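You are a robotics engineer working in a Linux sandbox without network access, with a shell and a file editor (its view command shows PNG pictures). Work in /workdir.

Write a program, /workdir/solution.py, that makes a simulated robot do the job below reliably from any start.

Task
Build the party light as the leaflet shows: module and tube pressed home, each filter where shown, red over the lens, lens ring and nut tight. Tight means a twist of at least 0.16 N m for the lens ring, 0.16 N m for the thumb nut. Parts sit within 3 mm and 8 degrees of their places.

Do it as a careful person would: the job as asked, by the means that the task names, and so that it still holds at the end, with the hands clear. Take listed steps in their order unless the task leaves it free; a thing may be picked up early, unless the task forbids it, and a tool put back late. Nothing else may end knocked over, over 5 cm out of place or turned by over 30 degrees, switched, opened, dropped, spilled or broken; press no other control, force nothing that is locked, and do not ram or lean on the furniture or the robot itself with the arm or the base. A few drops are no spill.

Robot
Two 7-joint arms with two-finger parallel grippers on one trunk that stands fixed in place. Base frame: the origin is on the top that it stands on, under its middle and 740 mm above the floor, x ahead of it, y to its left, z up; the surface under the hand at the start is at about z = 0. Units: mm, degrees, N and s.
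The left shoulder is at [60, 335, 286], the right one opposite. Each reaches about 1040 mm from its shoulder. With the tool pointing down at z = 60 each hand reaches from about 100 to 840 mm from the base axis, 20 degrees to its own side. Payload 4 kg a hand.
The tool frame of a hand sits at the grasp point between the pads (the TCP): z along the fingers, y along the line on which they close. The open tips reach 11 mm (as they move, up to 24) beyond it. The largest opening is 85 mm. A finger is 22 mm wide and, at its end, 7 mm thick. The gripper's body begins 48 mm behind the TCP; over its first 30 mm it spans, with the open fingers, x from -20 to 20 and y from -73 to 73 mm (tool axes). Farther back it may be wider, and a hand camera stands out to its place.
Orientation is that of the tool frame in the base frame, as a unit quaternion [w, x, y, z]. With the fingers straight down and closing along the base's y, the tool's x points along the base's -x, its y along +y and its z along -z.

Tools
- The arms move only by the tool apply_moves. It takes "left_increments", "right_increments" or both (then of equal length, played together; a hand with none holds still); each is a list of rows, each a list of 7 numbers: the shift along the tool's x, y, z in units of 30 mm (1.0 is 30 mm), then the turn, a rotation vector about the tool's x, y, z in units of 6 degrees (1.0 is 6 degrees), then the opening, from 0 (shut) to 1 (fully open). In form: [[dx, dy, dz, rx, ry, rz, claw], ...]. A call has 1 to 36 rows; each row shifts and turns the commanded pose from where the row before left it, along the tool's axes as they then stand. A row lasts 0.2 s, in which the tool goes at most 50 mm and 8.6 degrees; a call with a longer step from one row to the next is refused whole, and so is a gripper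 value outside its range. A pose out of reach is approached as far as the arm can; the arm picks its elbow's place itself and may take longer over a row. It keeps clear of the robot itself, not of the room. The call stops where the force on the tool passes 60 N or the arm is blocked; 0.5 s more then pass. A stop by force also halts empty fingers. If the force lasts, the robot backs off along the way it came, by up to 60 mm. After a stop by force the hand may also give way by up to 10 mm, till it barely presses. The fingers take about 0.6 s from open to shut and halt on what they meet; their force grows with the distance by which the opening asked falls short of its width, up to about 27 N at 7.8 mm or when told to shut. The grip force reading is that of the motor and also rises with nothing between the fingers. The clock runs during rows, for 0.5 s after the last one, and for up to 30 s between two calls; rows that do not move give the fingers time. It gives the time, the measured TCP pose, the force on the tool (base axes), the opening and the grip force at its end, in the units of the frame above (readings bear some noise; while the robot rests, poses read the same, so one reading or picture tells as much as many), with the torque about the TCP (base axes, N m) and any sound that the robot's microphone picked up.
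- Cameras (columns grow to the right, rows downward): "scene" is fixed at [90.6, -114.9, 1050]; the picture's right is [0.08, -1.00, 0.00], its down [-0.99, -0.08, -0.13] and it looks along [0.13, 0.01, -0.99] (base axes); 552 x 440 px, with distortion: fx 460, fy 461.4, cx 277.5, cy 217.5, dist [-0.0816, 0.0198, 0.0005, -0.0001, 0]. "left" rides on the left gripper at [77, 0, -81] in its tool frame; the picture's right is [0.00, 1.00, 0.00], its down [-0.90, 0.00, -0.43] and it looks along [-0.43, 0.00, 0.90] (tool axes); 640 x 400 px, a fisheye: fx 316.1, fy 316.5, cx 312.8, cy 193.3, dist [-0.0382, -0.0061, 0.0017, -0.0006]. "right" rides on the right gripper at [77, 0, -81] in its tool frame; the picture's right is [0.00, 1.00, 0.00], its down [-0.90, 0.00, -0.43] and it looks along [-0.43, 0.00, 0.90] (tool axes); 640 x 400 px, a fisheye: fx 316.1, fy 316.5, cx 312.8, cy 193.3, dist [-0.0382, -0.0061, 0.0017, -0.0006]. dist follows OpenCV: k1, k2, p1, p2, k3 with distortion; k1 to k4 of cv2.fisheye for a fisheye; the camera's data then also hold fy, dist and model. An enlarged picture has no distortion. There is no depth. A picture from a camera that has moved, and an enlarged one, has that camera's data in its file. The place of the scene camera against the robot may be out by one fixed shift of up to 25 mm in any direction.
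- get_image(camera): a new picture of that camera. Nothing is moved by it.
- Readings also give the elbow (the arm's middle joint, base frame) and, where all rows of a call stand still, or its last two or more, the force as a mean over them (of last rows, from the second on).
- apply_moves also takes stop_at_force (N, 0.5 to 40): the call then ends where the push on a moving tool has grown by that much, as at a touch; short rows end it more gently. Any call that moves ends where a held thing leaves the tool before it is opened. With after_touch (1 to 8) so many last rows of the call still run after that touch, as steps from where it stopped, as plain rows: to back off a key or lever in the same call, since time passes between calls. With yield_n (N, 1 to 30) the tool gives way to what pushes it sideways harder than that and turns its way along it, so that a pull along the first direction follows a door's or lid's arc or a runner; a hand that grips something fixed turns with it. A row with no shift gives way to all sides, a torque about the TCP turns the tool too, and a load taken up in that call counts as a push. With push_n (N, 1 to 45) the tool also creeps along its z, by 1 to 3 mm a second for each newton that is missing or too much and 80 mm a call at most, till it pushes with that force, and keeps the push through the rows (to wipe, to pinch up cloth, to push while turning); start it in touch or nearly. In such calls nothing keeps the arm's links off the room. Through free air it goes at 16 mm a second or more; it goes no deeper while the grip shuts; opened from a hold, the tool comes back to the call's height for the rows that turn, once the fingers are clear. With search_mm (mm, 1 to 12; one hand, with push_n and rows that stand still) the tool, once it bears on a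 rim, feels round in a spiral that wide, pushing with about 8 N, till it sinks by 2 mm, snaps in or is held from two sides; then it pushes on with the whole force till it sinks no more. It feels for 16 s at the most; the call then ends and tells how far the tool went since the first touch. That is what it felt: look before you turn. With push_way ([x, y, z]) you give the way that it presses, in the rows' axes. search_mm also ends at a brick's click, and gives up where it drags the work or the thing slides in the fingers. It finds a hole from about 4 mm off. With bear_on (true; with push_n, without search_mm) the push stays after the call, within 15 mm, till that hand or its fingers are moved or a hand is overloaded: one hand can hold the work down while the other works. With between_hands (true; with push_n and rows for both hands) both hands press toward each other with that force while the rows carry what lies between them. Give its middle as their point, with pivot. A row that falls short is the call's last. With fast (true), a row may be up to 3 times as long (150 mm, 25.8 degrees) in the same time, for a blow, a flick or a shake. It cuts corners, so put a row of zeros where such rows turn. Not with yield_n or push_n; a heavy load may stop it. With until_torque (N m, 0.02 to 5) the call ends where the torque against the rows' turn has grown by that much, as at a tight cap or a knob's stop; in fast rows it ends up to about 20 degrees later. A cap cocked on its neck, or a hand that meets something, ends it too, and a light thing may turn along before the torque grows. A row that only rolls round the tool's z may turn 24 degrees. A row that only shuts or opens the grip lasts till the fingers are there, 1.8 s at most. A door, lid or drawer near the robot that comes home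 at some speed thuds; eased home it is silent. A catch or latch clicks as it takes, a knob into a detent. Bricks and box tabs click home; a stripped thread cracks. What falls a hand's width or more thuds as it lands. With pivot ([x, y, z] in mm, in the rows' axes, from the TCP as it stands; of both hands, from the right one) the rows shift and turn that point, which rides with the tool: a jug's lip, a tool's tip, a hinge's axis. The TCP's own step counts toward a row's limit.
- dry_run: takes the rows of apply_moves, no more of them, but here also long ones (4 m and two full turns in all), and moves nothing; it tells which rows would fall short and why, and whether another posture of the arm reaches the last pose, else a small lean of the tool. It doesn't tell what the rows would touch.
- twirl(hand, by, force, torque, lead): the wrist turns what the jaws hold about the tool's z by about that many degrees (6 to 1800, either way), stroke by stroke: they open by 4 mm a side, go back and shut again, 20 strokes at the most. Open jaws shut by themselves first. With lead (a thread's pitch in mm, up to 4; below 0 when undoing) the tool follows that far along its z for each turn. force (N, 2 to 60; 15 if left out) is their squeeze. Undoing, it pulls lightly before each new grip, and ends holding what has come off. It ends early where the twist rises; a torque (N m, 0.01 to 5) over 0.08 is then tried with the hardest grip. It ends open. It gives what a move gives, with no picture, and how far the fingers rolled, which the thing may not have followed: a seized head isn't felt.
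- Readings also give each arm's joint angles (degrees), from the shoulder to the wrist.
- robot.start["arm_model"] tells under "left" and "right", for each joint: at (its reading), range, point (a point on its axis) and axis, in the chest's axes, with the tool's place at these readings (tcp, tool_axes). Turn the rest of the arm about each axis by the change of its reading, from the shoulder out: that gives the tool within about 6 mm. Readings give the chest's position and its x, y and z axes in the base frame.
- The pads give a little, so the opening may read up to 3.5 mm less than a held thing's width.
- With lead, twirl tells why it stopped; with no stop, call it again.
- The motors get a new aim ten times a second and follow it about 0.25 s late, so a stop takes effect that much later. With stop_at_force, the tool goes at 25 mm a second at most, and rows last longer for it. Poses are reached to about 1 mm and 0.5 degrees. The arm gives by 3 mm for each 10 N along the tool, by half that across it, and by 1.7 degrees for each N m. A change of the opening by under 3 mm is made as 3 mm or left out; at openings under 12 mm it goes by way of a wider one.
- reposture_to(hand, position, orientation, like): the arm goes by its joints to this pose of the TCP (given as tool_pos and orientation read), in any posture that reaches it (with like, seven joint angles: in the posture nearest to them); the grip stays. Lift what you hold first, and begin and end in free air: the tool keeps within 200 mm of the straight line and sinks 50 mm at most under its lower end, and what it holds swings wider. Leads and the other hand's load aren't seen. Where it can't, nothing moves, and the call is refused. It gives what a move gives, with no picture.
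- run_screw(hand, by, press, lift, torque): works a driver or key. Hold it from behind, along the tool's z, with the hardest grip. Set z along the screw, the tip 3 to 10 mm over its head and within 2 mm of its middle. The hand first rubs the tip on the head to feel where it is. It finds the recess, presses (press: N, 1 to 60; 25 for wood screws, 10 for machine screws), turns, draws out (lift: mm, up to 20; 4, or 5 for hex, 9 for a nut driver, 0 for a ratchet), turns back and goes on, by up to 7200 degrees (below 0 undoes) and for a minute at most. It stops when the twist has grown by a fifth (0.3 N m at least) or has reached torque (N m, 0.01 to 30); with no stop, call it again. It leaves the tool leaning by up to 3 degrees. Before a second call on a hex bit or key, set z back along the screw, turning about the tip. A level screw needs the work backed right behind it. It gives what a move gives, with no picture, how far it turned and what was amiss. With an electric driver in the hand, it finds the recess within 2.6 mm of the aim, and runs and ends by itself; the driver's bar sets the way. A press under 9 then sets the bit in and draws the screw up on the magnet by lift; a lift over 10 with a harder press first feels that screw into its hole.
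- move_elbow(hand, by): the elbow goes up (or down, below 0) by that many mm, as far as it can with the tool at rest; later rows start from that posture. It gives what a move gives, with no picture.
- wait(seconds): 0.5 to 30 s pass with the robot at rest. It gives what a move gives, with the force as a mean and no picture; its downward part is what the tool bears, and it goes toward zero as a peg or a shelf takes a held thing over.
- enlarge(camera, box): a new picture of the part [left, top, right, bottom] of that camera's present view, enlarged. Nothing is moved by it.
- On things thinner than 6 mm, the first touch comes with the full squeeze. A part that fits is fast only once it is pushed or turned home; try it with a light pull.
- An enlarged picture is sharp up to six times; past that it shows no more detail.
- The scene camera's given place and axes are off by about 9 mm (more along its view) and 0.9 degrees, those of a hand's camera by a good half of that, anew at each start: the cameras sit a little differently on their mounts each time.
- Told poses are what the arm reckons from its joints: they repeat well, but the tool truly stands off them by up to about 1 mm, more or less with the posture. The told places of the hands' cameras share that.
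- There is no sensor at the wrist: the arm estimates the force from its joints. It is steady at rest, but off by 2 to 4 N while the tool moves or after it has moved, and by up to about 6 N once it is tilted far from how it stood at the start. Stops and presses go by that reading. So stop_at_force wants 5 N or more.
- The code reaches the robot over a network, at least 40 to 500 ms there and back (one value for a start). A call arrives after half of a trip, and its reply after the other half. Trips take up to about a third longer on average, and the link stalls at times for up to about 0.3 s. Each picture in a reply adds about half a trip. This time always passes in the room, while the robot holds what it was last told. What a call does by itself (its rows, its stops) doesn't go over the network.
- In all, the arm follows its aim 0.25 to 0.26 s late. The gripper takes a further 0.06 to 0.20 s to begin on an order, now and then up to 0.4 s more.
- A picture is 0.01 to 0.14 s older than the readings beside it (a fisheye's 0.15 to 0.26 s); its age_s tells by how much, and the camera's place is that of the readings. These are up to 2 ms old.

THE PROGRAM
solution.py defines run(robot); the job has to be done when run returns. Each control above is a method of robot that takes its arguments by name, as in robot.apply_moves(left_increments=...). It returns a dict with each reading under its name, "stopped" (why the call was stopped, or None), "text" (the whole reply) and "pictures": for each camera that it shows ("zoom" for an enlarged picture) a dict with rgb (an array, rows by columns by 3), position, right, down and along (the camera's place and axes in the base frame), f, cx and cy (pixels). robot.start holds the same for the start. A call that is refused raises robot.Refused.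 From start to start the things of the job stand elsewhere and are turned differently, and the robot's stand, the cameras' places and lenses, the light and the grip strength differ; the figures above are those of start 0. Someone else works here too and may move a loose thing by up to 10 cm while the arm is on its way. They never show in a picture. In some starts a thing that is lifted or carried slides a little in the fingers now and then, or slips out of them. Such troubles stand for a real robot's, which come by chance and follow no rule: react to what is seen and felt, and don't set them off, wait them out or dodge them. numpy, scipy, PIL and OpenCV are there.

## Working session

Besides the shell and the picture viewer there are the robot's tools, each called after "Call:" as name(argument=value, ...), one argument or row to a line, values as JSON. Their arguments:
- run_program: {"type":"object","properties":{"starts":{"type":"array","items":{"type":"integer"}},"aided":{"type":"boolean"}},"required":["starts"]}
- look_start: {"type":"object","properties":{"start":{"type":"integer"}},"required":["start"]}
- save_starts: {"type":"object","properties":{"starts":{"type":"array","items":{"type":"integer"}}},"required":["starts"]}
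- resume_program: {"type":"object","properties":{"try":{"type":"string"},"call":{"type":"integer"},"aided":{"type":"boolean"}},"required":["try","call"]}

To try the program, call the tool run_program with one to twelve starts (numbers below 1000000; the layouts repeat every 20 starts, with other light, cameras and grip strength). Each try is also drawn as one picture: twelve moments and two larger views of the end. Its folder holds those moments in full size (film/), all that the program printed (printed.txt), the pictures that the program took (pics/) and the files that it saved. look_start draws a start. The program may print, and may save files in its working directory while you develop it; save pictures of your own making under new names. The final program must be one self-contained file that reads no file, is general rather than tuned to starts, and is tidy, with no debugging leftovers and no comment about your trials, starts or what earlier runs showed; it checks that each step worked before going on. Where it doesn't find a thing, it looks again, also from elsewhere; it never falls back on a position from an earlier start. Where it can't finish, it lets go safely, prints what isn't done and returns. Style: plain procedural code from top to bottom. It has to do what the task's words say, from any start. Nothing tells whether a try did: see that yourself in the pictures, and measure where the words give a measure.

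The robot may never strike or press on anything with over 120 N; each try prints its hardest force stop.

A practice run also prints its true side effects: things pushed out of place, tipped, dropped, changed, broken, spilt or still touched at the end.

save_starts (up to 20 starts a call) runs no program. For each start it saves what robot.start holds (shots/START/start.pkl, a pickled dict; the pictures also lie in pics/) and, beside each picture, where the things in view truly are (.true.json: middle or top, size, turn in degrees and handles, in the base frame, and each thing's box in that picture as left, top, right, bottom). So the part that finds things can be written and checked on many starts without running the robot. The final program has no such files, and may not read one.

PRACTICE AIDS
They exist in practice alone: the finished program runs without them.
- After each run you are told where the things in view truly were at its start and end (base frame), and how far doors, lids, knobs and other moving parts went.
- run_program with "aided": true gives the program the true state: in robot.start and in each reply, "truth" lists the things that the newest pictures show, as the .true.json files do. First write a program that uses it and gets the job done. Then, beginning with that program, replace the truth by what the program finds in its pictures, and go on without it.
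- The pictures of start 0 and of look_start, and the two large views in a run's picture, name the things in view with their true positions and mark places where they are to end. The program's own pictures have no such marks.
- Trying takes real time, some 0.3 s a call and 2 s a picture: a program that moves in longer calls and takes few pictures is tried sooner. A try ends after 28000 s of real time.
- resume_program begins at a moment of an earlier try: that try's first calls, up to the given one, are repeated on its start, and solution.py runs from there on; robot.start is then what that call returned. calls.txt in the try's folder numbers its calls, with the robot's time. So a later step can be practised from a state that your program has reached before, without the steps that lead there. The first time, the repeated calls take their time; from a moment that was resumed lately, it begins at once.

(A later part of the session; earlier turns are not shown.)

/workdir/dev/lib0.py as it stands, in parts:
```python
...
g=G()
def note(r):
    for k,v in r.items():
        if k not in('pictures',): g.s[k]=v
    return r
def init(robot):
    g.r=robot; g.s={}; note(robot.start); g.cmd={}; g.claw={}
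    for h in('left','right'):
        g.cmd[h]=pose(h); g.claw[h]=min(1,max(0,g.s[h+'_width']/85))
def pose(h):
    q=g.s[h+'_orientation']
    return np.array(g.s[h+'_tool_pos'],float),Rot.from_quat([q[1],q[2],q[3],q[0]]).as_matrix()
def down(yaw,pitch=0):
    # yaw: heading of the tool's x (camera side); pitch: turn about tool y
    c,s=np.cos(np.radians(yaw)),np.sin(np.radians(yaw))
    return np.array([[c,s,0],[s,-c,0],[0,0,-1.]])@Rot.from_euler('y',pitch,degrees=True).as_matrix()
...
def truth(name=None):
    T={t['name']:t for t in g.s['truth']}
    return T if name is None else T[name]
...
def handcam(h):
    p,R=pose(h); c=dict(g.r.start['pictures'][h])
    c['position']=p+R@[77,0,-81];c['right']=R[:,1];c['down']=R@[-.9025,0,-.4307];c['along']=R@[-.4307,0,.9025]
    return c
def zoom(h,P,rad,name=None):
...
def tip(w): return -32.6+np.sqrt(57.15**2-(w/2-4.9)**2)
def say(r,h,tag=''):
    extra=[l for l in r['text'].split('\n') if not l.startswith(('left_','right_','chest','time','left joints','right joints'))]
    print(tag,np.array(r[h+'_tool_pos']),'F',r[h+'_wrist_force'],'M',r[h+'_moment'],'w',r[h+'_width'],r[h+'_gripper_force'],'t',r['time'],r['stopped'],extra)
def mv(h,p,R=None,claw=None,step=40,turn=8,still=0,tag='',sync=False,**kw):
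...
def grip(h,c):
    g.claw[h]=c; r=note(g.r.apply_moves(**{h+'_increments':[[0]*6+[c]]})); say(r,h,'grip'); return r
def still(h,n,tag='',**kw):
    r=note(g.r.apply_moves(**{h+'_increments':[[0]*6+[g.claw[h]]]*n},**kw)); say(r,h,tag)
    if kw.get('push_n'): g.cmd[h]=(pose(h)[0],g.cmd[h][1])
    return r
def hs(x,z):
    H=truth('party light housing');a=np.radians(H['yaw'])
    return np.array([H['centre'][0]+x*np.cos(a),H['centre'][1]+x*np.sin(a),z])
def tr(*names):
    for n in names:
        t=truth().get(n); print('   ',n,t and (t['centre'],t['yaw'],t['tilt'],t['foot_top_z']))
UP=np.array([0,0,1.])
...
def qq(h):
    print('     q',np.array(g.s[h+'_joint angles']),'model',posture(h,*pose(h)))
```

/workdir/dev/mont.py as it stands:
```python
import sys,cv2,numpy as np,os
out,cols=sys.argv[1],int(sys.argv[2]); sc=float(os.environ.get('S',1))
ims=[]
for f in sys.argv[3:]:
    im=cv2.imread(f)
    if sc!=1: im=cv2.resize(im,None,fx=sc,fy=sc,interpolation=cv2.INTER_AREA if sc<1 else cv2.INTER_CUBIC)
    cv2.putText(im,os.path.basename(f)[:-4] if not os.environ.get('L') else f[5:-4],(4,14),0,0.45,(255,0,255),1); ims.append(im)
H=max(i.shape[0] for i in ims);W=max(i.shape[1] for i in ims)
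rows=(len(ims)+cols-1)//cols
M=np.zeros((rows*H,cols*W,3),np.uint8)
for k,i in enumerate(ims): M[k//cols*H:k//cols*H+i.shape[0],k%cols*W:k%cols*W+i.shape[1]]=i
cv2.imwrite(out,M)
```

```bash
cd /workdir; cat > dev/e1.py <<'EOF'
def run(robot):
    init(robot)
    mv('right',[300,-450,330],down(90))
    h='left'
    M=np.array(truth('led module')['centre']);M[2]=11.5
    yaw=36;R=down(yaw,-35);ax=np.array([np.cos(np.radians(yaw)),np.sin(np.radians(yaw)),0])
    A=M+ax*(29-14)-UP*10
    p=A-R@[11,0,tip(23)]
    mv(h,[350,200,250],down(-90),claw=0.5)
    mv(h,[350,200,150],down(yaw))
    mv(h,p+UP*40,R,still=3); zoom(h,M,30,'m0')
    mv(h,p,R,step=15,still=2)
    grip(h,0); 
    Pm=R.T@(M-ax*14-p)
    mv(h,p+UP*100,R,still=3); zoom(h,pose(h)[0]+R@[0,0,15],25,'m1')
    S=hs(-38,48)
    R2=down(-90,55)
    mv(h,[330,150,180],down(0,0))
    mv(h,[330,-50,180],down(-90,20))
    mv(h,S+UP*60-R2@Pm,R2)
    mv(h,S+UP*10-R2@Pm,R2,still=3);zoom(h,S+UP*10,35,'m2');zoom('scene',S,60,'m3');tr('led module')
    mv(h,S-UP*14-R2@Pm,R2,step=3,stop_at_force=8,tag='touch');print('plug z',(pose(h)[0]+R2@Pm));zoom(h,S+UP*10,35,'m4');tr('led module')
    still(h,10,'push',push_n=20,push_way=list(R2.T@-UP));print('plug z',(pose(h)[0]+R2@Pm));zoom(h,S+UP*10,35,'m5');tr('led module')
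    grip(h,0.5)
    mv(h,pose(h)[0]+UP*40-R2[:,2]*20,sync=True,still=2);zoom(h,S+UP*10,35,'m6');tr('led module','party light housing')
EOF
cat dev/lib0.py dev/e1.py > solution.py
```

```text
(no output)
```

Call:
run_program(
  starts=[7],
  aided=true,
)

```text
start 7: the program ran to its end; ended at 35 s after 22 calls; force stops 0; side effects: none; picture: runs/009_start7/film.png
truly, at the start (base frame, mm): party light housing middle [268.0, -124.0, 66.0], turned 173.0 degrees; filter wheel middle [269.0, -292.0, 12.0], turned -174.0 degrees; red filter middle [109.0, -179.0, 9.0], turned 155.0 degrees; green filter middle [417.0, -108.0, 9.0], turned 158.0 degrees; blue filter middle [294.0, 47.0, 9.0], turned -80.0 degrees; yellow filter middle [25.0, -161.0, 9.0], turned 132.0 degrees; led module middle [401.0, 203.0, 12.0], turned -60.0 degrees; lens tube middle [330.0, 306.0, 21.0], turned -112.0 degrees; lens ring middle [211.0, 22.0, 8.0], turned -95.0 degrees; thumb nut middle [275.0, 234.0, 8.0], turned -126.0 degrees; leaflet middle [565.0, 48.0, 133.0], turned -90.0 degrees; lamp holder block middle [195.0, 170.0, 8.0], turned -90.0 degrees; pitch knob middle [355.0, -400.0, 9.0], turned -90.0 degrees; volume knob middle [385.0, -440.0, 9.0], turned -90.0 degrees
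truly, at the end (base frame, mm): party light housing middle [268.0, -124.0, 66.0], turned 173.0 degrees; filter wheel middle [269.0, -292.0, 12.0], turned -174.0 degrees; red filter middle [109.0, -179.0, 9.0], turned 155.0 degrees; green filter middle [417.0, -108.0, 9.0], turned 158.0 degrees; blue filter middle [294.0, 47.0, 9.0], turned -80.0 degrees; yellow filter middle [25.0, -161.0, 9.0], turned 132.0 degrees; led module middle [306.0, -129.0, 55.0], turned 89.0 degrees; lens tube middle [330.0, 306.0, 21.0], turned -112.0 degrees; lens ring middle [211.0, 22.0, 8.0], turned -95.0 degrees; thumb nut middle [275.0, 234.0, 8.0], turned -126.0 degrees; leaflet middle [567.0, 42.0, 133.0], turned -91.0 degrees; lamp holder block middle [195.0, 170.0, 8.0], turned -90.0 degrees; platter middle [253.0, -485.0, 20.0], turned -90.0 degrees; pitch knob middle [355.0, -400.0, 9.0], turned -90.0 degrees; volume knob middle [385.0, -440.0, 9.0], turned -90.0 degrees; idler wheel middle [390.0, -500.0, 8.0], turned -90.0 degrees
.08, -0.2] w 85.1 0.0 t 3.1 None []
 err [-0.3  0.2 -0.7] [ 0.    0.   -0.16] [349.7 200.2 249.3] F [0.3, -0.5, 0.5] M [0.06, 0.18, 0.02] w 42.3 0.1 t 6.2 None []
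 err [-0.2 -0.2  0.4] [-0.07 -0.14 -0.25] [349.8 199.8 150.4] F [0.3, -0.8, 1.7] M [-0.03, 0.19, 0.11] w 42.3 0.0 t 10.0 None []
 err [-0.66  0.23  0.49] [-0.15 -0.03 -0.1 ] [416.4 214.9  68.1] F [-0.9, -0.3, -1.2] M [-0.12, 0.16, 0.13] w 42.3 0.1 t 12.2 None []
 err [-0.46 -0.17  0.69] [-0.16 -0.06 -0.13] [416.6 214.5  28.3] F [-0.9, 0.5, 0.0] M [-0.23, 0.09, 0.13] w 42.3 0.0 t 14.1 None []
grip [416.7 214.5  28.5] F [-0.9, 0.5, 0.2] M [-0.26, 0.1, 0.13] w 22.8 40.0 t 15.7 None []
 err [-0.26 -0.27  0.59] [-0.12 -0.04  0.  ] [416.8 214.4 128.2] F [-1.2, -0.6, -0.1] M [0.01, 0.06, -0.01] w 22.8 40.4 t 17.5 None []
 err [-0.3 -1.2  0.4] [-0.34  0.23  0.11] [329.7 148.8 180.4] F [-0.6, 1.4, -0.6] M [-0.26, 0.14, 0.05] w 22.8 39.4 t 19.8 None []
 err [-0.4 -0.3  0.9] [-0.    0.04  0.  ] [329.6 -50.3 180.9] F [-0.8, 0.2, 0.6] M [0.0, 0.06, 0.07] w 22.8 39.7 t 22.8 None []
 err [-0.12 -0.68  1.55] [ 0.01  0.23 -0.36] [ 305.6 -113.2  143.4] F [-3.7, -0.1, 1.0] M [0.12, 0.03, 0.58] w 22.8 39.5 t 24.5 None []
 err [-0.22 -0.58  1.05] [ 0.01  0.09 -0.36] [ 305.5 -113.1   92.9] F [-3.0, -1.5, 0.9] M [0.17, 0.01, 0.53] w 22.8 40.0 t 26.1 None []
    led module ([306.0, -130.0, 73.0], 89.0, 1, [59.0, 88.0])
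touch err [ 0.28 -0.38 15.85] [ 0.04  0.12 -0.43] [ 306.  -112.9   83.7] F [-2.3, -1.1, 1.6] M [0.14, -0.09, 0.32] w 22.8 39.6 t 28.2 stopped in row 5 (left hand): the force on the tool changed by as much as was asked; the commanded pose now lies on the row's line, as far along as the tool got ["stopped in row 5 (left hand): the force on the tool changed by as much as was asked; the commanded pose now lies on the row's line, as far along as the tool got"]
plug z [ 306.   -129.01   49.85]
    led module ([306.0, -129.0, 64.0], 89.0, 2, [50.0, 79.0])
push [ 305.9 -112.2   74.5] F [-3.8, 3.3, 19.6] M [0.09, 0.03, 0.32] w 22.8 39.8 t 31.1 None ['heard: snap']
plug z [ 305.9  -128.31   40.65]
    led module ([306.0, -129.0, 55.0], 89.0, 1, [41.0, 70.0])
grip [ 305.9 -112.1   74.4] F [-2.6, -1.2, 2.4] M [0.31, -0.07, 0.34] w 42.8 0.2 t 32.8 None []
 err [-0.1  -1.48 -7.57] [-0.03 -0.62 -0.11] [305.8 -97.2 118.3] F [-3.9, -1.3, 0.9] M [0.08, -0.09, 0.56] w 42.8 0.0 t 34.2 None []
    led module ([306.0, -129.0, 55.0], 89.0, 1, [41.0, 70.0])
    party light housing ([268.0, -124.0, 66.0], 173.0, 0, [0.0, 132.0])
```

```bash
cd /workdir; head -c 1200 runs/009*/printed.txt; S=0.6 python3 dev/mont.py pics/a.png 4 runs/009*/m?.png
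```

```text
 err [-0.3 -0.3 -0.9] [ 0.08  0.08 -0.  ] [ 299.7 -450.3  329.1] F [-0.9, 1.2, -0.4] M [-0.11, -0.08, -0.2] w 85.1 0.0 t 3.1 None []
 err [-0.3  0.2 -0.7] [ 0.    0.   -0.16] [349.7 200.2 249.3] F [0.3, -0.5, 0.5] M [0.06, 0.18, 0.02] w 42.3 0.1 t 6.2 None []
 err [-0.2 -0.2  0.4] [-0.07 -0.14 -0.25] [349.8 199.8 150.4] F [0.3, -0.8, 1.7] M [-0.03, 0.19, 0.11] w 42.3 0.0 t 10.0 None []
 err [-0.66  0.23  0.49] [-0.15 -0.03 -0.1 ] [416.4 214.9  68.1] F [-0.9, -0.3, -1.2] M [-0.12, 0.16, 0.13] w 42.3 0.1 t 12.2 None []
 err [-0.46 -0.17  0.69] [-0.16 -0.06 -0.13] [416.6 214.5  28.3] F [-0.9, 0.5, 0.0] M [-0.23, 0.09, 0.13] w 42.3 0.0 t 14.1 None []
grip [416.7 214.5  28.5] F [-0.9, 0.5, 0.2] M [-0.26, 0.1, 0.13] w 22.8 40.0 t 15.7 None []
 err [-0.26 -0.27  0.59] [-0.12 -0.04  0.  ] [416.8 214.4 128.2] F [-1.2, -0.6, -0.1] M [0.01, 0.06, -0.01] w 22.8 40.4 t 17.5 None []
 err [-0.3 -1.2  0.4] [-0.34  0.23  0.11] [329.7 148.8 180.4] F [-0.6, 1.4, -0.6] M [-0.26, 0.14, 0.05] w 22.8 39.4 t 19.8 None []
 err [-0.4 -0.3  0.9] [-0.    0.04  0.  ] [329.6 -50.3 180.9] F [-0.8, 0.2, 0.6] M [0.0, 0.06, 0.07] w 22.8 39.7 t 22.8 None []
 err [-0.12 -0.68  1.55] [ 0.01  0.23 -0.36] [ 305.6 -113.2
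```

View /workdir/pics/a.png

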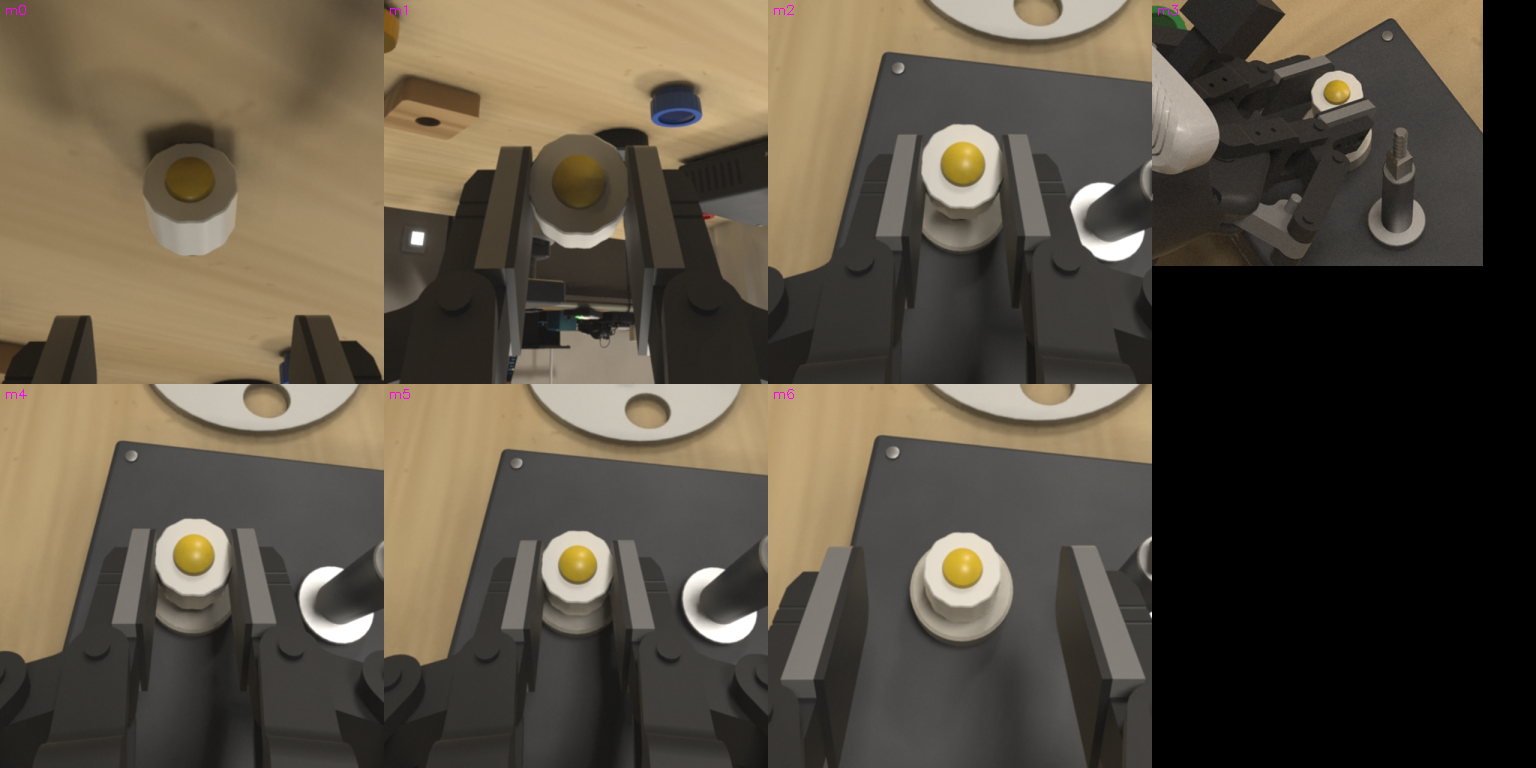

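```bash
cd /workdir; sed -i "s/extra=\[l for l in r\['text'\].split('\\\\n') if not l.startswith((/extra=[l for l in r['text'].split('\\\\n') if not l.startswith(('stopped in',/" dev/lib0.py; sed -i "s/c=dict(g.r.start\['pictures'\]\[h\])/c=dict(f=316.1,fy=316.5,cx=312.8,cy=193.3,dist=[-0.0382,-0.0061,0.0017,-0.0006],model='fisheye',rgb=np.zeros((400,640)))/" dev/lib0.py; cat >> dev/lib0.py <<'EOF'
def pickv(h,P,w,ztip,yaw):
    p=np.array([P[0],P[1],ztip+tip(w)])
    mv(h,[P[0],P[1],200],down(yaw),claw=(w+16)/85)
    mv(h,p+UP*30);mv(h,p,step=15,still=2);grip(h,0)
    mv(h,p+UP*170)
    return p[2]
EOF
cat > dev/e1.py <<'EOF'
def run(robot):
    init(robot);print(robot.start.keys(),robot.start['pictures'].keys())
    h='left'
    mv(h,[306,-60,220],down(-90,30));mv(h,[330,100,220],down(-40))
    zg=pickv(h,[330,306],40,14,0)
    S=np.array([305.8,-128.8,0])
    mv(h,S+UP*200,down(-7))
    mv(h,S+UP*(zg+75),still=3);zoom(h,S+UP*70,40,'m0');tr('lens tube')
    mv(h,S+UP*(zg+35),step=4,stop_at_force=8,tag='touch');print('z',pose(h)[0][2]-zg);tr('lens tube')
    still(h,10,'push',push_n=25);print('z',pose(h)[0][2]-zg);tr('lens tube')
    note(robot.wait(seconds=1));say(g.s,h,'wait')
    grip(h,0.65)
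    mv(h,pose(h)[0]+UP*30,still=3,sync=True)
    zoom(h,S+UP*70,40,'m1');tr('lens tube')
    mv(h,S+UP*200)
    zg=pickv(h,[211,22],44,4,-40)
    mv(h,S+UP*200,down(-7))
    mv(h,S+UP*(zg+90),still=3);zoom(h,S+UP*90,40,'m2');tr('lens ring')
    mv(h,S+UP*(zg+60),step=4,stop_at_force=6,tag='touch');print('z',pose(h)[0][2]-zg);tr('lens ring')
    still(h,5,'push',push_n=8);print('z',pose(h)[0][2]-zg);tr('lens ring')
    zoom(h,S+UP*90,40,'m3');tr('lens ring')
EOF
cat dev/lib0.py dev/e1.py > solution.py
```

```text
(no output)
```

Call:
resume_program(
  try="009_start7",
  call=22,
  aided=true,
)

```text
start 7: the program ran to its end; ended at 80 s after 28 calls; force stops 0; side effects: light lens is still touched; picture: runs/010_start7/film.png
truly, at the start (base frame, mm): party light housing middle [268.0, -124.0, 66.0], turned 173.0 degrees; filter wheel middle [269.0, -292.0, 12.0], turned -174.0 degrees; red filter middle [109.0, -179.0, 9.0], turned 155.0 degrees; green filter middle [417.0, -108.0, 9.0], turned 158.0 degrees; blue filter middle [294.0, 47.0, 9.0], turned -80.0 degrees; yellow filter middle [25.0, -161.0, 9.0], turned 132.0 degrees; led module middle [401.0, 203.0, 12.0], turned -60.0 degrees; lens tube middle [330.0, 306.0, 21.0], turned -112.0 degrees; lens ring middle [211.0, 22.0, 8.0], turned -95.0 degrees; thumb nut middle [275.0, 234.0, 8.0], turned -126.0 degrees; leaflet middle [565.0, 48.0, 133.0], turned -90.0 degrees; lamp holder block middle [195.0, 170.0, 8.0], turned -90.0 degrees; pitch knob middle [355.0, -400.0, 9.0], turned -90.0 degrees; volume knob middle [385.0, -440.0, 9.0], turned -90.0 degrees
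truly, at the end (base frame, mm): party light housing middle [268.0, -124.0, 66.0], turned 173.0 degrees; filter wheel middle [269.0, -292.0, 12.0], turned -174.0 degrees; red filter middle [109.0, -179.0, 9.0], turned 155.0 degrees; green filter middle [417.0, -108.0, 9.0], turned 158.0 degrees; blue filter middle [294.0, 47.0, 9.0], turned -80.0 degrees; yellow filter middle [25.0, -161.0, 9.0], turned 132.0 degrees; led module middle [306.0, -129.0, 55.0], turned 89.0 degrees; lens tube middle [306.0, -129.0, 61.0], turned -119.0 degrees; lens ring middle [306.0, -131.0, 90.0], turned -70.0 degrees; thumb nut middle [275.0, 234.0, 8.0], turned -126.0 degrees; pitch knob middle [355.0, -400.0, 9.0], turned -90.0 degrees; leaflet middle [567.0, 42.0, 133.0], turned -91.0 degrees; platter middle [253.0, -485.0, 20.0], turned -90.0 degrees; volume knob middle [385.0, -440.0, 9.0], turned -90.0 degrees; lamp holder block middle [195.0, 170.0, 8.0], turned -90.0 degrees; idler wheel middle [390.0, -500.0, 8.0], turned -90.0 degrees
10 (left hand): the force on the tool changed by as much as was asked; the commanded pose now lies on the row's line, as far along as the tool got []
z 42.180924354630186
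    lens tube ([306.0, -129.0, 62.0], -119.0, 0, [41.0, 83.0])
push [ 306.2 -128.    77.4] F [-2.5, 9.5, 23.0] M [0.05, 0.2, 0.0] w 40.5 39.9 t 56.8 None ['heard: snap']
z 40.88092435463019
    lens tube ([306.0, -129.0, 61.0], -119.0, 0, [40.0, 82.0])
wait [ 306.2 -128.    77.4] F [-2.6, 9.4, 23.1] M [0.07, 0.19, 0.02] w 40.5 40.0 t 58.4 None []
grip [ 306.2 -127.9   77.3] F [0.2, 0.7, 0.3] M [-0.13, 0.12, 0.04] w 55.2 0.0 t 59.9 None []
 err [ -0.4  -0.4 -12.3] [0. 0. 0.] [ 305.8 -128.3   95. ] F [0.2, 0.6, 0.1] M [-0.13, 0.25, 0.04] w 55.2 0.1 t 61.3 None []
    lens tube ([306.0, -129.0, 61.0], -119.0, 0, [40.0, 82.0])
 err [ 0.4  0.2 -0.4] [-0.13 -0.22  0.  ] [ 306.2 -128.6  199.6] F [-0.3, 0.6, 0.8] M [-0.13, 0.09, 0.07] w 55.2 0.1 t 63.6 None []
 err [ 0.8 -0.5  0.6] [-0.15 -0.07 -0.12] [211.8  21.5 200.6] F [1.4, 2.0, 0.7] M [-0.24, 0.33, -0.02] w 60.5 0.0 t 66.1 None []
 err [-0.8  -1.5   0.67] [-0.23 -0.28 -0.01] [210.2  20.5  56.6] F [0.3, -0.9, 0.3] M [0.11, 0.28, 0.08] w 60.5 0.1 t 67.5 None []
 err [-0.7  -0.8   0.27] [-0.19 -0.18 -0.12] [210.3  21.2  26.2] F [0.2, 0.0, 1.0] M [-0.12, 0.03, 0.05] w 60.5 0.1 t 68.9 None []
grip [210.4  21.1  26.4] F [0.2, 0.2, 1.3] M [-0.15, 0.03, 0.05] w 44.4 39.4 t 70.7 None []
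 err [ 0.2  -0.5   0.97] [-0.19 -0.18 -0.12] [211.2  21.5 196.9] F [0.5, 0.5, -1.1] M [-0.13, 0.19, 0.03] w 44.4 39.7 t 72.3 None []
 err [ 0.5 -0.4 -0.4] [-0.26 -0.44 -0.12] [ 306.3 -129.2  199.6] F [-1.3, 1.6, -0.4] M [-0.28, 0.03, 0.03] w 43.9 38.6 t 74.0 None []
 err [ 0.5  -0.8   0.27] [-0.26 -0.44 -0.  ] [ 306.3 -129.6  116.2] F [-0.6, 0.1, 1.5] M [-0.03, 0.11, 0.05] w 43.9 39.3 t 75.8 None []
    lens ring ([306.0, -130.0, 96.0], -70.0, 1, [88.0, 104.0])
touch err [ 0.   -1.1  24.27] [-0.26 -0.44 -0.12] [ 305.8 -129.9  110.2] F [0.0, 1.6, 2.2] M [-0.22, 0.19, 0.03] w 43.9 39.3 t 77.6 stopped in row 4 (left hand): the force on the tool changed by as much as was asked; the commanded pose now lies on the row's line, as far along as the tool got []
z 84.26824319719748
    lens ring ([306.0, -131.0, 90.0], -70.0, 1, [82.0, 99.0])
push [ 306.  -130.   110.1] F [-1.6, 1.8, 8.4] M [-0.1, 0.17, 0.06] w 43.9 38.9 t 79.2 None []
z 84.16824319719746
    lens ring ([306.0, -131.0, 90.0], -70.0, 0, [82.0, 98.0])
    lens ring ([306.0, -131.0, 90.0], -70.0, 0, [82.0, 98.0])
```

```bash
cd /workdir; head -c 2200 runs/010*/printed.txt; S=0.6 python3 dev/mont.py pics/a.png 4 runs/010*/m?.png; tail -2 runs/010*/calls.txt
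```

```text
dict_keys(['stopped', 'text', 'time', 'left_tool_pos', 'left_orientation', 'left_wrist_force', 'left_moment', 'left_width', 'left_gripper_force', 'left_joint angles', 'left_elbow', 'right_tool_pos', 'right_orientation', 'right_wrist_force', 'right_moment', 'right_width', 'right_gripper_force', 'right_joint angles', 'right_elbow', 'chest position', 'chest axes', '2.91 times; it has an f, cx and cy of its own', 'truth', 'pictures', 'arm_model']) dict_keys(['zoom'])
 err [ 0.  -0.2  0.1] [ 0.01  0.23 -0.33] [306.  -60.2 220.1] F [-0.9, -1.2, 0.4] M [0.12, 0.07, 0.15] w 42.8 0.0 t 36.1 None []
 err [-0.7 -0.3  0.5] [ 0.    0.   -0.23] [329.3  99.7 220.5] F [-0.2, 0.5, 1.3] M [-0.1, 0.0, 0.11] w 42.8 0.1 t 38.3 None []
 err [-1.6  1.1  0.8] [ 0.   -0.11 -0.23] [328.4 307.1 200.8] F [0.6, 0.1, 0.6] M [-0.1, 0.15, 0.04] w 56.8 0.0 t 40.4 None []
 err [-1.6  -0.6   0.48] [ 0.   -0.23 -0.11] [328.4 305.4  67. ] F [0.6, 0.3, 0.2] M [-0.18, 0.14, 0.07] w 56.8 0.1 t 41.8 None []
 err [-1.2   0.4   0.68] [ 0.11 -0.11 -0.11] [328.8 306.4  37.2] F [-1.3, 0.8, 1.3] M [-0.07, 0.0, 0.08] w 56.8 0.0 t 43.3 None []
grip [329.  306.3  37.3] F [-1.3, 0.7, 1.4] M [-0.09, -0.02, 0.07] w 40.5 39.2 t 44.5 None []
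 err [-1.7  -0.5   0.18] [ 0.11 -0.11 -0.11] [328.3 305.5 206.7] F [-0.7, 0.9, -0.4] M [-0.19, 0.01, -0.1] w 40.5 39.7 t 46.2 None []
 err [-0.1 -0.7 -0.6] [ 0.  0. -0.] [ 305.7 -129.5  199.4] F [-0.3, 1.1, 0.4] M [-0.25, 0.18, -0.01] w 40.5 39.5 t 49.2 None []
 err [-0.4   0.1  -0.12] [ 0.11 -0.01 -0.  ] [ 305.4 -128.7  111.4] F [-1.0, 0.4, 0.1] M [-0.12, 0.05, -0.01] w 40.5 39.5 t 51.0 None []
    lens tube ([306.0, -130.0, 95.0], -119.0, 0, [74.0, 116.0])
touch err [0.2  0.4  7.18] [ 0.11 -0.01 -0.  ] [ 306.  -128.4   78.7] F [-0.3, 1.6, 1.5] M [-0.17, 0.11, 0.05] w 40.5 39.6 t 54.1 stopped in row 10 (left hand): the force on the tool changed by as much as was asked; the commanded pose now lies on the row's line, as far along as the tool got []
z 42.180924354630186
    lens tube ([306.0, -129.0, 62.0], -119.0, 0, [41.0, 83.0])
push [ 306.2 -128.    77.4] F [-2.5, 9.5, 23.0] M [0.05, 0.2, 0.0] w 40.5 39.9 t 56.8 None ['heard: snap']
z 40.88092435463019
    lens tube ([306.0, -49 79.2 s apply_moves
50 79.4 s enlarge
```

View /workdir/pics/a.png

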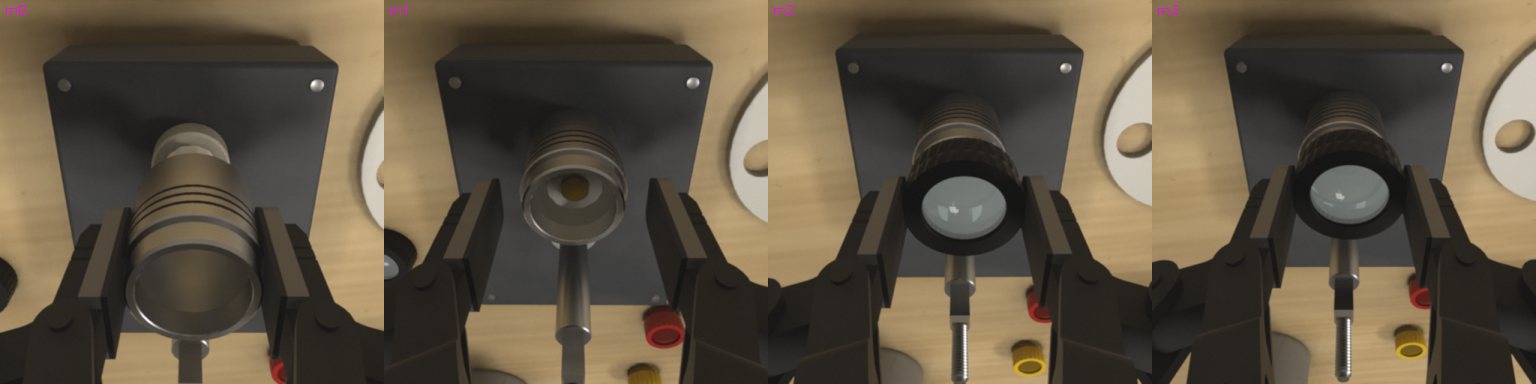

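```bash
cd /workdir; cat > dev/e1.py <<'EOF'
def run(robot):
    init(robot);g.claw['left']=0
    h='left';S=np.array([305.8,-128.8,0])
    still(h,5,'search',push_n=8,search_mm=4);tr('lens ring')
    zoom(h,S+UP*90,40,'m0');qq(h)
    for k in range(4):
        r=note(robot.twirl(hand=h,by=90 if k<2 else 360,force=15,torque=0.25,lead=2));say(r,h,'twirl');qq(h)
        zoom(h,S+UP*90,40,f'm{k+1}');tr('lens ring','lens tube','party light housing')
EOF
cat dev/lib0.py dev/e1.py > solution.py
```

```text
(no output)
```

Call:
resume_program(
  try="010_start7",
  call=50,
  aided=true,
)

```text
start 7: the program ran to its end; ended at 172 s after 10 calls; force stops 0; side effects: light lens is still touched; picture: runs/011_start7/film.png
truly, at the start (base frame, mm): party light housing middle [268.0, -124.0, 66.0], turned 173.0 degrees; filter wheel middle [269.0, -292.0, 12.0], turned -174.0 degrees; red filter middle [109.0, -179.0, 9.0], turned 155.0 degrees; green filter middle [417.0, -108.0, 9.0], turned 158.0 degrees; blue filter middle [294.0, 47.0, 9.0], turned -80.0 degrees; yellow filter middle [25.0, -161.0, 9.0], turned 132.0 degrees; led module middle [401.0, 203.0, 12.0], turned -60.0 degrees; lens tube middle [330.0, 306.0, 21.0], turned -112.0 degrees; lens ring middle [211.0, 22.0, 8.0], turned -95.0 degrees; thumb nut middle [275.0, 234.0, 8.0], turned -126.0 degrees; leaflet middle [565.0, 48.0, 133.0], turned -90.0 degrees; lamp holder block middle [195.0, 170.0, 8.0], turned -90.0 degrees; pitch knob middle [355.0, -400.0, 9.0], turned -90.0 degrees; volume knob middle [385.0, -440.0, 9.0], turned -90.0 degrees
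truly, at the end (base frame, mm): party light housing middle [265.0, -123.0, 66.0], turned 172.0 degrees; filter wheel middle [269.0, -292.0, 12.0], turned -174.0 degrees; red filter middle [109.0, -179.0, 9.0], turned 155.0 degrees; green filter middle [417.0, -108.0, 9.0], turned 158.0 degrees; blue filter middle [294.0, 47.0, 9.0], turned -80.0 degrees; yellow filter middle [25.0, -161.0, 9.0], turned 132.0 degrees; led module middle [303.0, -129.0, 55.0], turned 88.0 degrees; lens tube middle [302.0, -128.0, 62.0], turned -110.0 degrees; lens ring middle [302.0, -128.0, 87.0], turned -142.0 degrees; pitch knob middle [355.0, -400.0, 9.0], turned -90.0 degrees; leaflet middle [567.0, 42.0, 133.0], turned -91.0 degrees; platter middle [253.0, -485.0, 20.0], turned -90.0 degrees; volume knob middle [385.0, -440.0, 9.0], turned -90.0 degrees; idler wheel middle [390.0, -500.0, 8.0], turned -90.0 degrees; lamp holder block middle [195.0, 170.0, 8.0], turned -90.0 degrees; motor pulley middle [380.0, -560.0, 8.0], turned -90.0 degrees
search [ 306.9 -128.4  110.3] F [1.7, 3.6, 7.9] M [0.23, 0.03, 0.08] w 42.8 37.5 t 96.3 None ['the left tool went since the first touch: [0.6, -0.1, 0.4]', 'heard: pop']
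    lens ring ([307.0, -129.0, 87.0], -67.0, 1, [78.0, 96.0])
     q [ 46.5  43.1 -26.1  86.2  21.6  55.9 -70.9] model [ 61.82  39.92   0.    87.01   0.27  53.2  -54.08]
twirl [ 309.2 -129.1  109.1] F [5.6, -0.1, 6.2] M [0.04, 0.52, -0.03] w 63.7 0.1 t 103.8 None ['fingers rolled: 90.0', 'strokes: 2']
     q [ 39.   46.9 -39.2  85.6  31.5  59.   12.2] model [61.01 40.16  0.   86.79 -1.04 53.11 37.48]
    lens ring ([306.0, -128.0, 87.0], -157.0, 0, [79.0, 95.0])
    lens tube ([306.0, -128.0, 62.0], -127.0, 0, [41.0, 83.0])
    party light housing ([269.0, -123.0, 66.0], 173.0, 0, [0.0, 132.0])
twirl [ 303.9 -128.1  109.3] F [-0.1, 1.0, 0.3] M [-0.21, 0.24, 0.05] w 63.9 0.0 t 111.6 None ['fingers rolled: 90.0', 'strokes: 2']
     q [ 33.7  52.2 -53.2  85.4  43.8  65.6  92.9] model [ 61.98  40.14   0.    86.79   0.02  53.74 126.27]
    lens ring ([306.0, -128.0, 87.0], 112.0, 0, [79.0, 95.0])
    lens tube ([306.0, -128.0, 62.0], 143.0, 0, [41.0, 83.0])
    party light housing ([269.0, -123.0, 66.0], 173.0, 0, [0.0, 132.0])
twirl [ 309.2 -128.7  119.2] F [-0.3, -0.5, 0.3] M [-0.05, 0.15, 0.03] w 0.0 32.0 t 169.7 the grip shut on nothing ['fingers rolled: 260.0', 'strokes: 2', 'stopped: the grip shut on nothing']
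     q [ 48.6  41.9 -20.6  84.7  14.6  57.1  15. ] model [60.68 39.83  0.   85.23 -1.64 55.86 27.73]
    lens ring ([302.0, -128.0, 87.0], -142.0, 0, [79.0, 95.0])
    lens tube ([302.0, -128.0, 62.0], -110.0, 0, [41.0, 83.0])
    party light housing ([265.0, -123.0, 66.0], 172.0, 0, [0.0, 132.0])
twirl [ 309.2 -128.7  119.2] F [-0.3, -0.4, 0.3] M [-0.06, 0.15, 0.02] w 0.0 32.1 t 172.1 the jaws are shut, and hold nothing ['fingers rolled: 0.0', 'strokes: 0', 'stopped: the jaws are shut, and hold nothing']
     q [ 48.6  41.9 -20.6  84.7  14.6  57.1  15. ] model [60.68 39.83  0.   85.23 -1.64 55.86 27.73]
    lens ring ([302.0, -128.0, 87.0], -142.0, 0, [79.0, 95.0])
    lens tube ([302.0, -128.0, 62.0], -110.0, 0, [41.0, 83.0])
    party light housing ([265.0, -123.0, 66.0], 172.0, 0, [0.0, 132.0])
```

```bash
cd /workdir; head -c 1200 runs/011*/printed.txt; S=0.5 python3 dev/mont.py pics/a.png 5 runs/011*/m?.png; tail -12 runs/011*/calls.txt
```

```text
search [ 306.9 -128.4  110.3] F [1.7, 3.6, 7.9] M [0.23, 0.03, 0.08] w 42.8 37.5 t 96.3 None ['the left tool went since the first touch: [0.6, -0.1, 0.4]', 'heard: pop']
    lens ring ([307.0, -129.0, 87.0], -67.0, 1, [78.0, 96.0])
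     q [ 46.5  43.1 -26.1  86.2  21.6  55.9 -70.9] model [ 61.82  39.92   0.    87.01   0.27  53.2  -54.08]
twirl [ 309.2 -129.1  109.1] F [5.6, -0.1, 6.2] M [0.04, 0.52, -0.03] w 63.7 0.1 t 103.8 None ['fingers rolled: 90.0', 'strokes: 2']
     q [ 39.   46.9 -39.2  85.6  31.5  59.   12.2] model [61.01 40.16  0.   86.79 -1.04 53.11 37.48]
    lens ring ([306.0, -128.0, 87.0], -157.0, 0, [79.0, 95.0])
    lens tube ([306.0, -128.0, 62.0], -127.0, 0, [41.0, 83.0])
    party light housing ([269.0, -123.0, 66.0], 173.0, 0, [0.0, 132.0])
twirl [ 303.9 -128.1  109.3] F [-0.1, 1.0, 0.3] M [-0.21, 0.24, 0.05] w 63.9 0.0 t 111.6 None ['fingers rolled: 90.0', 'strokes: 2']
     q [ 33.7  52.2 -53.2  85.4  43.8  65.6  92.9] model [ 61.98  40.14   0.    86.79   0.02  53.74 126.27]
    lens ring ([306.0, -128.0, 87.0], 112.0, 0, [79.0, 95.0])
    lens tube ([306.0, -128.0, 62.0], 143.0, 0, [41.0, 83.0])
    party light housing ([269.0, -123.0, 66.0], 173.0, 0, [0.0,49 79.0 s apply_moves
50 79.2 s enlarge
51 96.3 s apply_moves
52 96.5 s enlarge
53 103.8 s twirl
54 103.9 s enlarge
55 111.6 s twirl
56 111.7 s enlarge
57 169.7 s twirl
58 169.9 s enlarge
59 172.1 s twirl
60 172.2 s enlarge
```

View /workdir/pics/a.png

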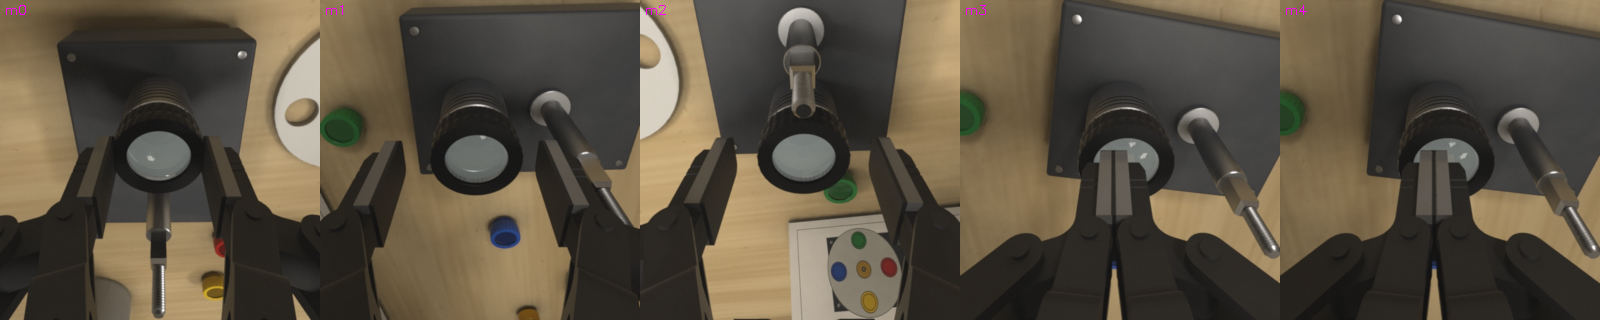

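```bash
cd /workdir; tail -8 runs/010*/calls.txt; cat > dev/e1.py <<'EOF'
def rel(h,rows,tag='',**kw):
    rows=[[x/30,y/30,z/30,0,0,a/6,g.claw[h]] for x,y,z,a in rows]
    r=note(g.r.apply_moves(**{h+'_increments':rows},**kw));say(r,h,tag);return r
def run(robot):
    init(robot);g.claw['left']=0
    h='left';S=np.array([305.8,-128.8,0])
    rel(h,[(-0.2,-1.6,0,0)]+[(0,0,0,0)]*3);tr('lens ring')
    for k in range(7):
        r=rel(h,[(0,0,2,0)],'dn',stop_at_force=6);tr('lens ring','lens tube')
        if r['stopped']:break
    zoom(h,S+UP*90,40,'m0');qq(h)
    rel(h,[(0,0,0,-10)]*5,'back',push_n=5);tr('lens ring','lens tube')
    for k in range(5):
        rel(h,[(0,0,0,10)]*10,'turn',push_n=5,until_torque=0.25);tr('lens ring','lens tube','party light housing')
        grip(h,0.62)
        rel(h,[(0,0,0,-20)]*5,'back')
        grip(h,0)
    zoom(h,S+UP*90,40,'m1');qq(h)
EOF
cat dev/lib0.py dev/e1.py > solution.py
```

```text
43 70.7 s apply_moves
44 72.3 s apply_moves
45 74.0 s apply_moves
46 75.8 s apply_moves
47 76.0 s enlarge
48 77.6 s apply_moves
49 79.2 s apply_moves
50 79.4 s enlarge
```

Call:
resume_program(
  try="010_start7",
  call=47,
  aided=true,
)

```text
start 7: the program ran to its end; ended at 135 s after 31 calls; force stops 0; side effects: light lens is still touched; picture: runs/012_start7/film.png
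truly, at the start (base frame, mm): party light housing middle [268.0, -124.0, 66.0], turned 173.0 degrees; filter wheel middle [269.0, -292.0, 12.0], turned -174.0 degrees; red filter middle [109.0, -179.0, 9.0], turned 155.0 degrees; green filter middle [417.0, -108.0, 9.0], turned 158.0 degrees; blue filter middle [294.0, 47.0, 9.0], turned -80.0 degrees; yellow filter middle [25.0, -161.0, 9.0], turned 132.0 degrees; led module middle [401.0, 203.0, 12.0], turned -60.0 degrees; lens tube middle [330.0, 306.0, 21.0], turned -112.0 degrees; lens ring middle [211.0, 22.0, 8.0], turned -95.0 degrees; thumb nut middle [275.0, 234.0, 8.0], turned -126.0 degrees; leaflet middle [565.0, 48.0, 133.0], turned -90.0 degrees; lamp holder block middle [195.0, 170.0, 8.0], turned -90.0 degrees; pitch knob middle [355.0, -400.0, 9.0], turned -90.0 degrees; volume knob middle [385.0, -440.0, 9.0], turned -90.0 degrees
truly, at the end (base frame, mm): party light housing middle [268.0, -124.0, 66.0], turned 173.0 degrees; filter wheel middle [269.0, -292.0, 12.0], turned -174.0 degrees; red filter middle [109.0, -179.0, 9.0], turned 155.0 degrees; green filter middle [417.0, -108.0, 9.0], turned 158.0 degrees; blue filter middle [294.0, 47.0, 9.0], turned -80.0 degrees; yellow filter middle [25.0, -161.0, 9.0], turned 132.0 degrees; led module middle [306.0, -129.0, 55.0], turned 89.0 degrees; lens tube middle [306.0, -128.0, 61.0], turned -74.0 degrees; lens ring middle [306.0, -128.0, 84.0], turned -140.0 degrees; thumb nut middle [275.0, 234.0, 8.0], turned -126.0 degrees; pitch knob middle [355.0, -400.0, 9.0], turned -90.0 degrees; leaflet middle [567.0, 42.0, 133.0], turned -91.0 degrees; platter middle [253.0, -485.0, 20.0], turned -90.0 degrees; lamp holder block middle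 [195.0, 170.0, 8.0], turned -90.0 degrees; volume knob middle [385.0, -440.0, 9.0], turned -90.0 degrees; idler wheel middle [390.0, -500.0, 8.0], turned -90.0 degrees
32, -0.13, 0.08] w 43.9 40.4 t 100.9 None []
    lens ring ([306.0, -128.0, 85.0], 149.0, 0, [77.0, 93.0])
    lens tube ([306.0, -129.0, 61.0], -74.0, 0, [40.0, 82.0])
    party light housing ([268.0, -124.0, 66.0], 173.0, 0, [0.0, 132.0])
grip [ 306.  -128.3  101.2] F [-1.0, 2.0, -0.2] M [-0.33, 0.02, 0.04] w 52.9 0.0 t 102.4 None []
back [ 306.  -128.3   98.8] F [-0.5, 0.4, -0.4] M [-0.09, 0.07, 0.12] w 52.9 0.1 t 104.2 None []
grip [ 306.1 -127.3   99. ] F [-1.5, -2.0, 0.3] M [-0.25, 0.1, 0.07] w 44.4 39.4 t 106.2 None []
turn [ 306.1 -128.6   98.4] F [-0.4, -1.9, 5.6] M [0.08, 0.36, 0.09] w 43.9 39.5 t 109.4 None []
    lens ring ([306.0, -129.0, 85.0], 49.0, 0, [77.0, 93.0])
    lens tube ([306.0, -129.0, 61.0], -74.0, 0, [40.0, 82.0])
    party light housing ([268.0, -124.0, 66.0], 173.0, 0, [0.0, 132.0])
grip [ 306.1 -128.6   98.3] F [0.7, -0.3, 0.1] M [-0.02, 0.35, 0.03] w 53.1 0.0 t 110.9 None []
back [ 306.4 -127.4   96.2] F [-1.2, 1.2, -0.9] M [-0.21, -0.05, -0.04] w 53.1 0.0 t 113.1 None []
grip [ 306.6 -127.2   96. ] F [-1.2, 1.3, -0.6] M [-0.24, -0.04, -0.08] w 43.9 39.6 t 114.8 None []
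turn [ 306.1 -128.9   95.6] F [0.0, -0.6, 5.7] M [-0.13, 0.22, 0.08] w 43.9 39.2 t 120.2 None []
    lens ring ([306.0, -128.0, 84.0], -51.0, 0, [76.0, 92.0])
    lens tube ([306.0, -129.0, 61.0], -74.0, 0, [40.0, 82.0])
    party light housing ([268.0, -124.0, 66.0], 173.0, 0, [0.0, 132.0])
grip [ 306.1 -128.9   95.6] F [0.2, 1.1, 0.3] M [-0.28, 0.18, 0.02] w 52.9 0.0 t 121.7 None []
back [ 306.2 -127.4   93.1] F [0.1, -0.3, 1.2] M [-0.05, 0.06, 0.02] w 52.9 0.0 t 124.0 None []
grip [ 306.6 -126.9   92.3] F [-0.2, 0.0, 1.8] M [-0.03, 0.05, -0.08] w 43.9 39.7 t 125.5 None []
turn [ 306.4 -128.8   92. ] F [2.0, 2.0, 0.9] M [-0.38, 0.39, 0.04] w 43.9 39.4 t 129.7 stopped in row 10 (left hand): the torque grew by the amount asked; the commanded pose is now the measured one []
    lens ring ([306.0, -128.0, 84.0], -140.0, 0, [76.0, 92.0])
    lens tube ([306.0, -129.0, 61.0], -74.0, 0, [40.0, 82.0])
    party light housing ([268.0, -124.0, 66.0], 173.0, 0, [0.0, 132.0])
grip [ 306.4 -128.7   91.9] F [1.8, 2.8, 0.2] M [-0.41, 0.4, 0.05] w 52.9 0.1 t 130.9 None []
back [ 306.  -128.8   92.2] F [-0.4, -0.6, -0.3] M [0.04, 0.1, 0.15] w 52.9 0.1 t 133.2 None []
grip [ 305.7 -127.9   92.7] F [-2.3, 1.0, 2.8] M [0.29, 0.16, 0.2] w 43.9 39.5 t 134.9 None []
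     q [ 99.5  65.7  81.   90.  -65.9  82.2 -68.1] model [  61.44   41.23    0.     88.34   -0.74   50.44 -115.89]
```

```bash
cd /workdir; cut -c1-260 runs/012*/printed.txt | head -42
```

```text
 [ 306.3 -128.3  116.2] F [-0.2, 0.3, 0.9] M [-0.06, 0.13, -0.01] w 44.4 39.9 t 77.6 None []
    lens ring ([306.0, -129.0, 98.0], -61.0, 1, [89.0, 106.0])
dn [ 306.3 -128.   113.6] F [-0.1, 0.3, 1.4] M [-0.12, 0.13, 0.05] w 44.4 40.0 t 78.4 None []
    lens ring ([306.0, -129.0, 95.0], -61.0, 1, [87.0, 104.0])
    lens tube ([306.0, -129.0, 61.0], -119.0, 0, [40.0, 82.0])
dn [ 305.9 -128.   112.6] F [0.4, 1.0, 1.7] M [-0.14, 0.16, 0.02] w 44.4 39.4 t 79.3 None []
    lens ring ([305.0, -129.0, 94.0], -61.0, 1, [86.0, 103.0])
    lens tube ([306.0, -129.0, 61.0], -119.0, 0, [40.0, 82.0])
dn [ 305.9 -128.   110.3] F [-0.2, 1.2, 1.5] M [-0.21, 0.04, 0.06] w 44.4 39.2 t 80.1 None []
    lens ring ([305.0, -129.0, 92.0], -61.0, 1, [83.0, 100.0])
    lens tube ([306.0, -129.0, 61.0], -119.0, 0, [40.0, 82.0])
dn [ 306.2 -128.   108.3] F [0.6, 1.2, 1.5] M [-0.25, 0.14, -0.05] w 44.4 38.9 t 81.0 None []
    lens ring ([305.0, -129.0, 90.0], -61.0, 1, [81.0, 98.0])
    lens tube ([306.0, -129.0, 61.0], -119.0, 0, [40.0, 82.0])
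dn [ 306.3 -127.6  106.1] F [2.0, -0.3, 0.9] M [-0.23, 0.14, -0.01] w 44.4 39.6 t 82.6 None []
    lens ring ([306.0, -129.0, 88.0], -61.0, 0, [80.0, 96.0])
    lens tube ([306.0, -129.0, 61.0], -119.0, 0, [40.0, 82.0])
dn [ 305.9 -127.3  104.4] F [1.3, -0.1, 1.5] M [-0.23, 0.09, 0.08] w 44.4 39.5 t 83.4 None ['heard: pop']
    lens ring ([305.0, -128.0, 86.0], -61.0, 1, [78.0, 95.0])
    lens tube ([305.0, -128.0, 61.0], -119.0, 1, [40.0, 83.0])
dn [ 306.1 -127.5  104.3] F [0.9, 0.9, 4.9] M [-0.15, 0.14, 0.05] w 44.4 39.7 t 84.2 None []
    lens ring ([305.0, -128.0, 86.0], -61.0, 1, [78.0, 94.0])
    lens tube ([306.0, -129.0, 61.0], -119.0, 0, [40.0, 82.0])
     q [ 45.2  43.7 -27.5  87.   22.3  54.8 -72.2] model [ 61.42  40.25   0.    87.71  -0.65  52.09 -54.03]
back [ 306.1 -127.3  104.2] F [1.3, 0.7, 4.7] M [-0.25, 0.08, 0.04] w 44.4 39.3 t 86.4 None []
    lens ring ([306.0, -129.0, 86.0], -11.0, 0, [78.0, 94.0])
    lens tube ([306.0, -129.0, 61.0], -72.0, 0, [40.0, 82.0])
turn [ 306.3 -127.9  103.9] F [2.5, -0.8, 4.6] M [0.03, -0.04, 0.06] w 44.4 39.0 t 89.7 None []
    lens ring ([306.0, -128.0, 86.0], -111.0, 0, [77.0, 94.0])
    lens tube ([306.0, -128.0, 61.0], -74.0, 0, [40.0, 82.0])
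    party light housing ([268.0, -124.0, 66.0], 173.0, 0, [0.0, 132.0])
grip [ 306.1 -127.9  103.8] F [-0.3, 0.1, 0.9] M [-0.05, 0.13, -0.05] w 53.1 0.0 t 91.3 None ['heard: snap']
back [ 306.2 -127.1  101.2] F [-0.9, -0.4, -0.3] M [0.01, 0.05, 0.03] w 53.1 0.0 t 93.8 None []
grip [ 306.4 -127.3  101.6] F [-0.8, -0.1, 0.0] M [-0.06, 0.09, -0.04] w 43.9 39.8 t 95.6 None []
turn [ 306.1 -128.3  101.3] F [-1.4, 1.1, 4.4] M [-0.32, -0.13, 0.08] w 43.9 40.4 t 100.9 None []
    lens ring ([306.0, -128.0, 85.0], 149.0, 0, [77.0, 93.0])
    lens tube ([306.0, -129.0, 61.0], -74.0, 0, [40.0, 82.0])
    party light housing ([268.0, -124.0, 66.0], 173.0, 0, [0.0, 132.0])
grip [ 306.  -128.3  101.2] F [-1.0, 2.0, -0.2] M [-0.33, 0.02, 0.04] w 52.9 0.0 t 102.4 None []
back [ 306.  -128.3   98.8] F [-0.5, 0.4, -0.4] M [-0.09, 0.07, 0.12] w 52.9 0.1 t 104.2 None []
grip [ 306.1 -127.3   99. ] F [-1.5, -2.0, 0.3] M [-0.25, 0.1, 0.07] w 44.4 39.4 t 106.2 None []
turn [ 306.1 -128.6   98.4] F [-0.4, -1.9, 5.6] M [0.08, 0.36, 0.09] w 43.9 39.5 t 109.4 None []
```

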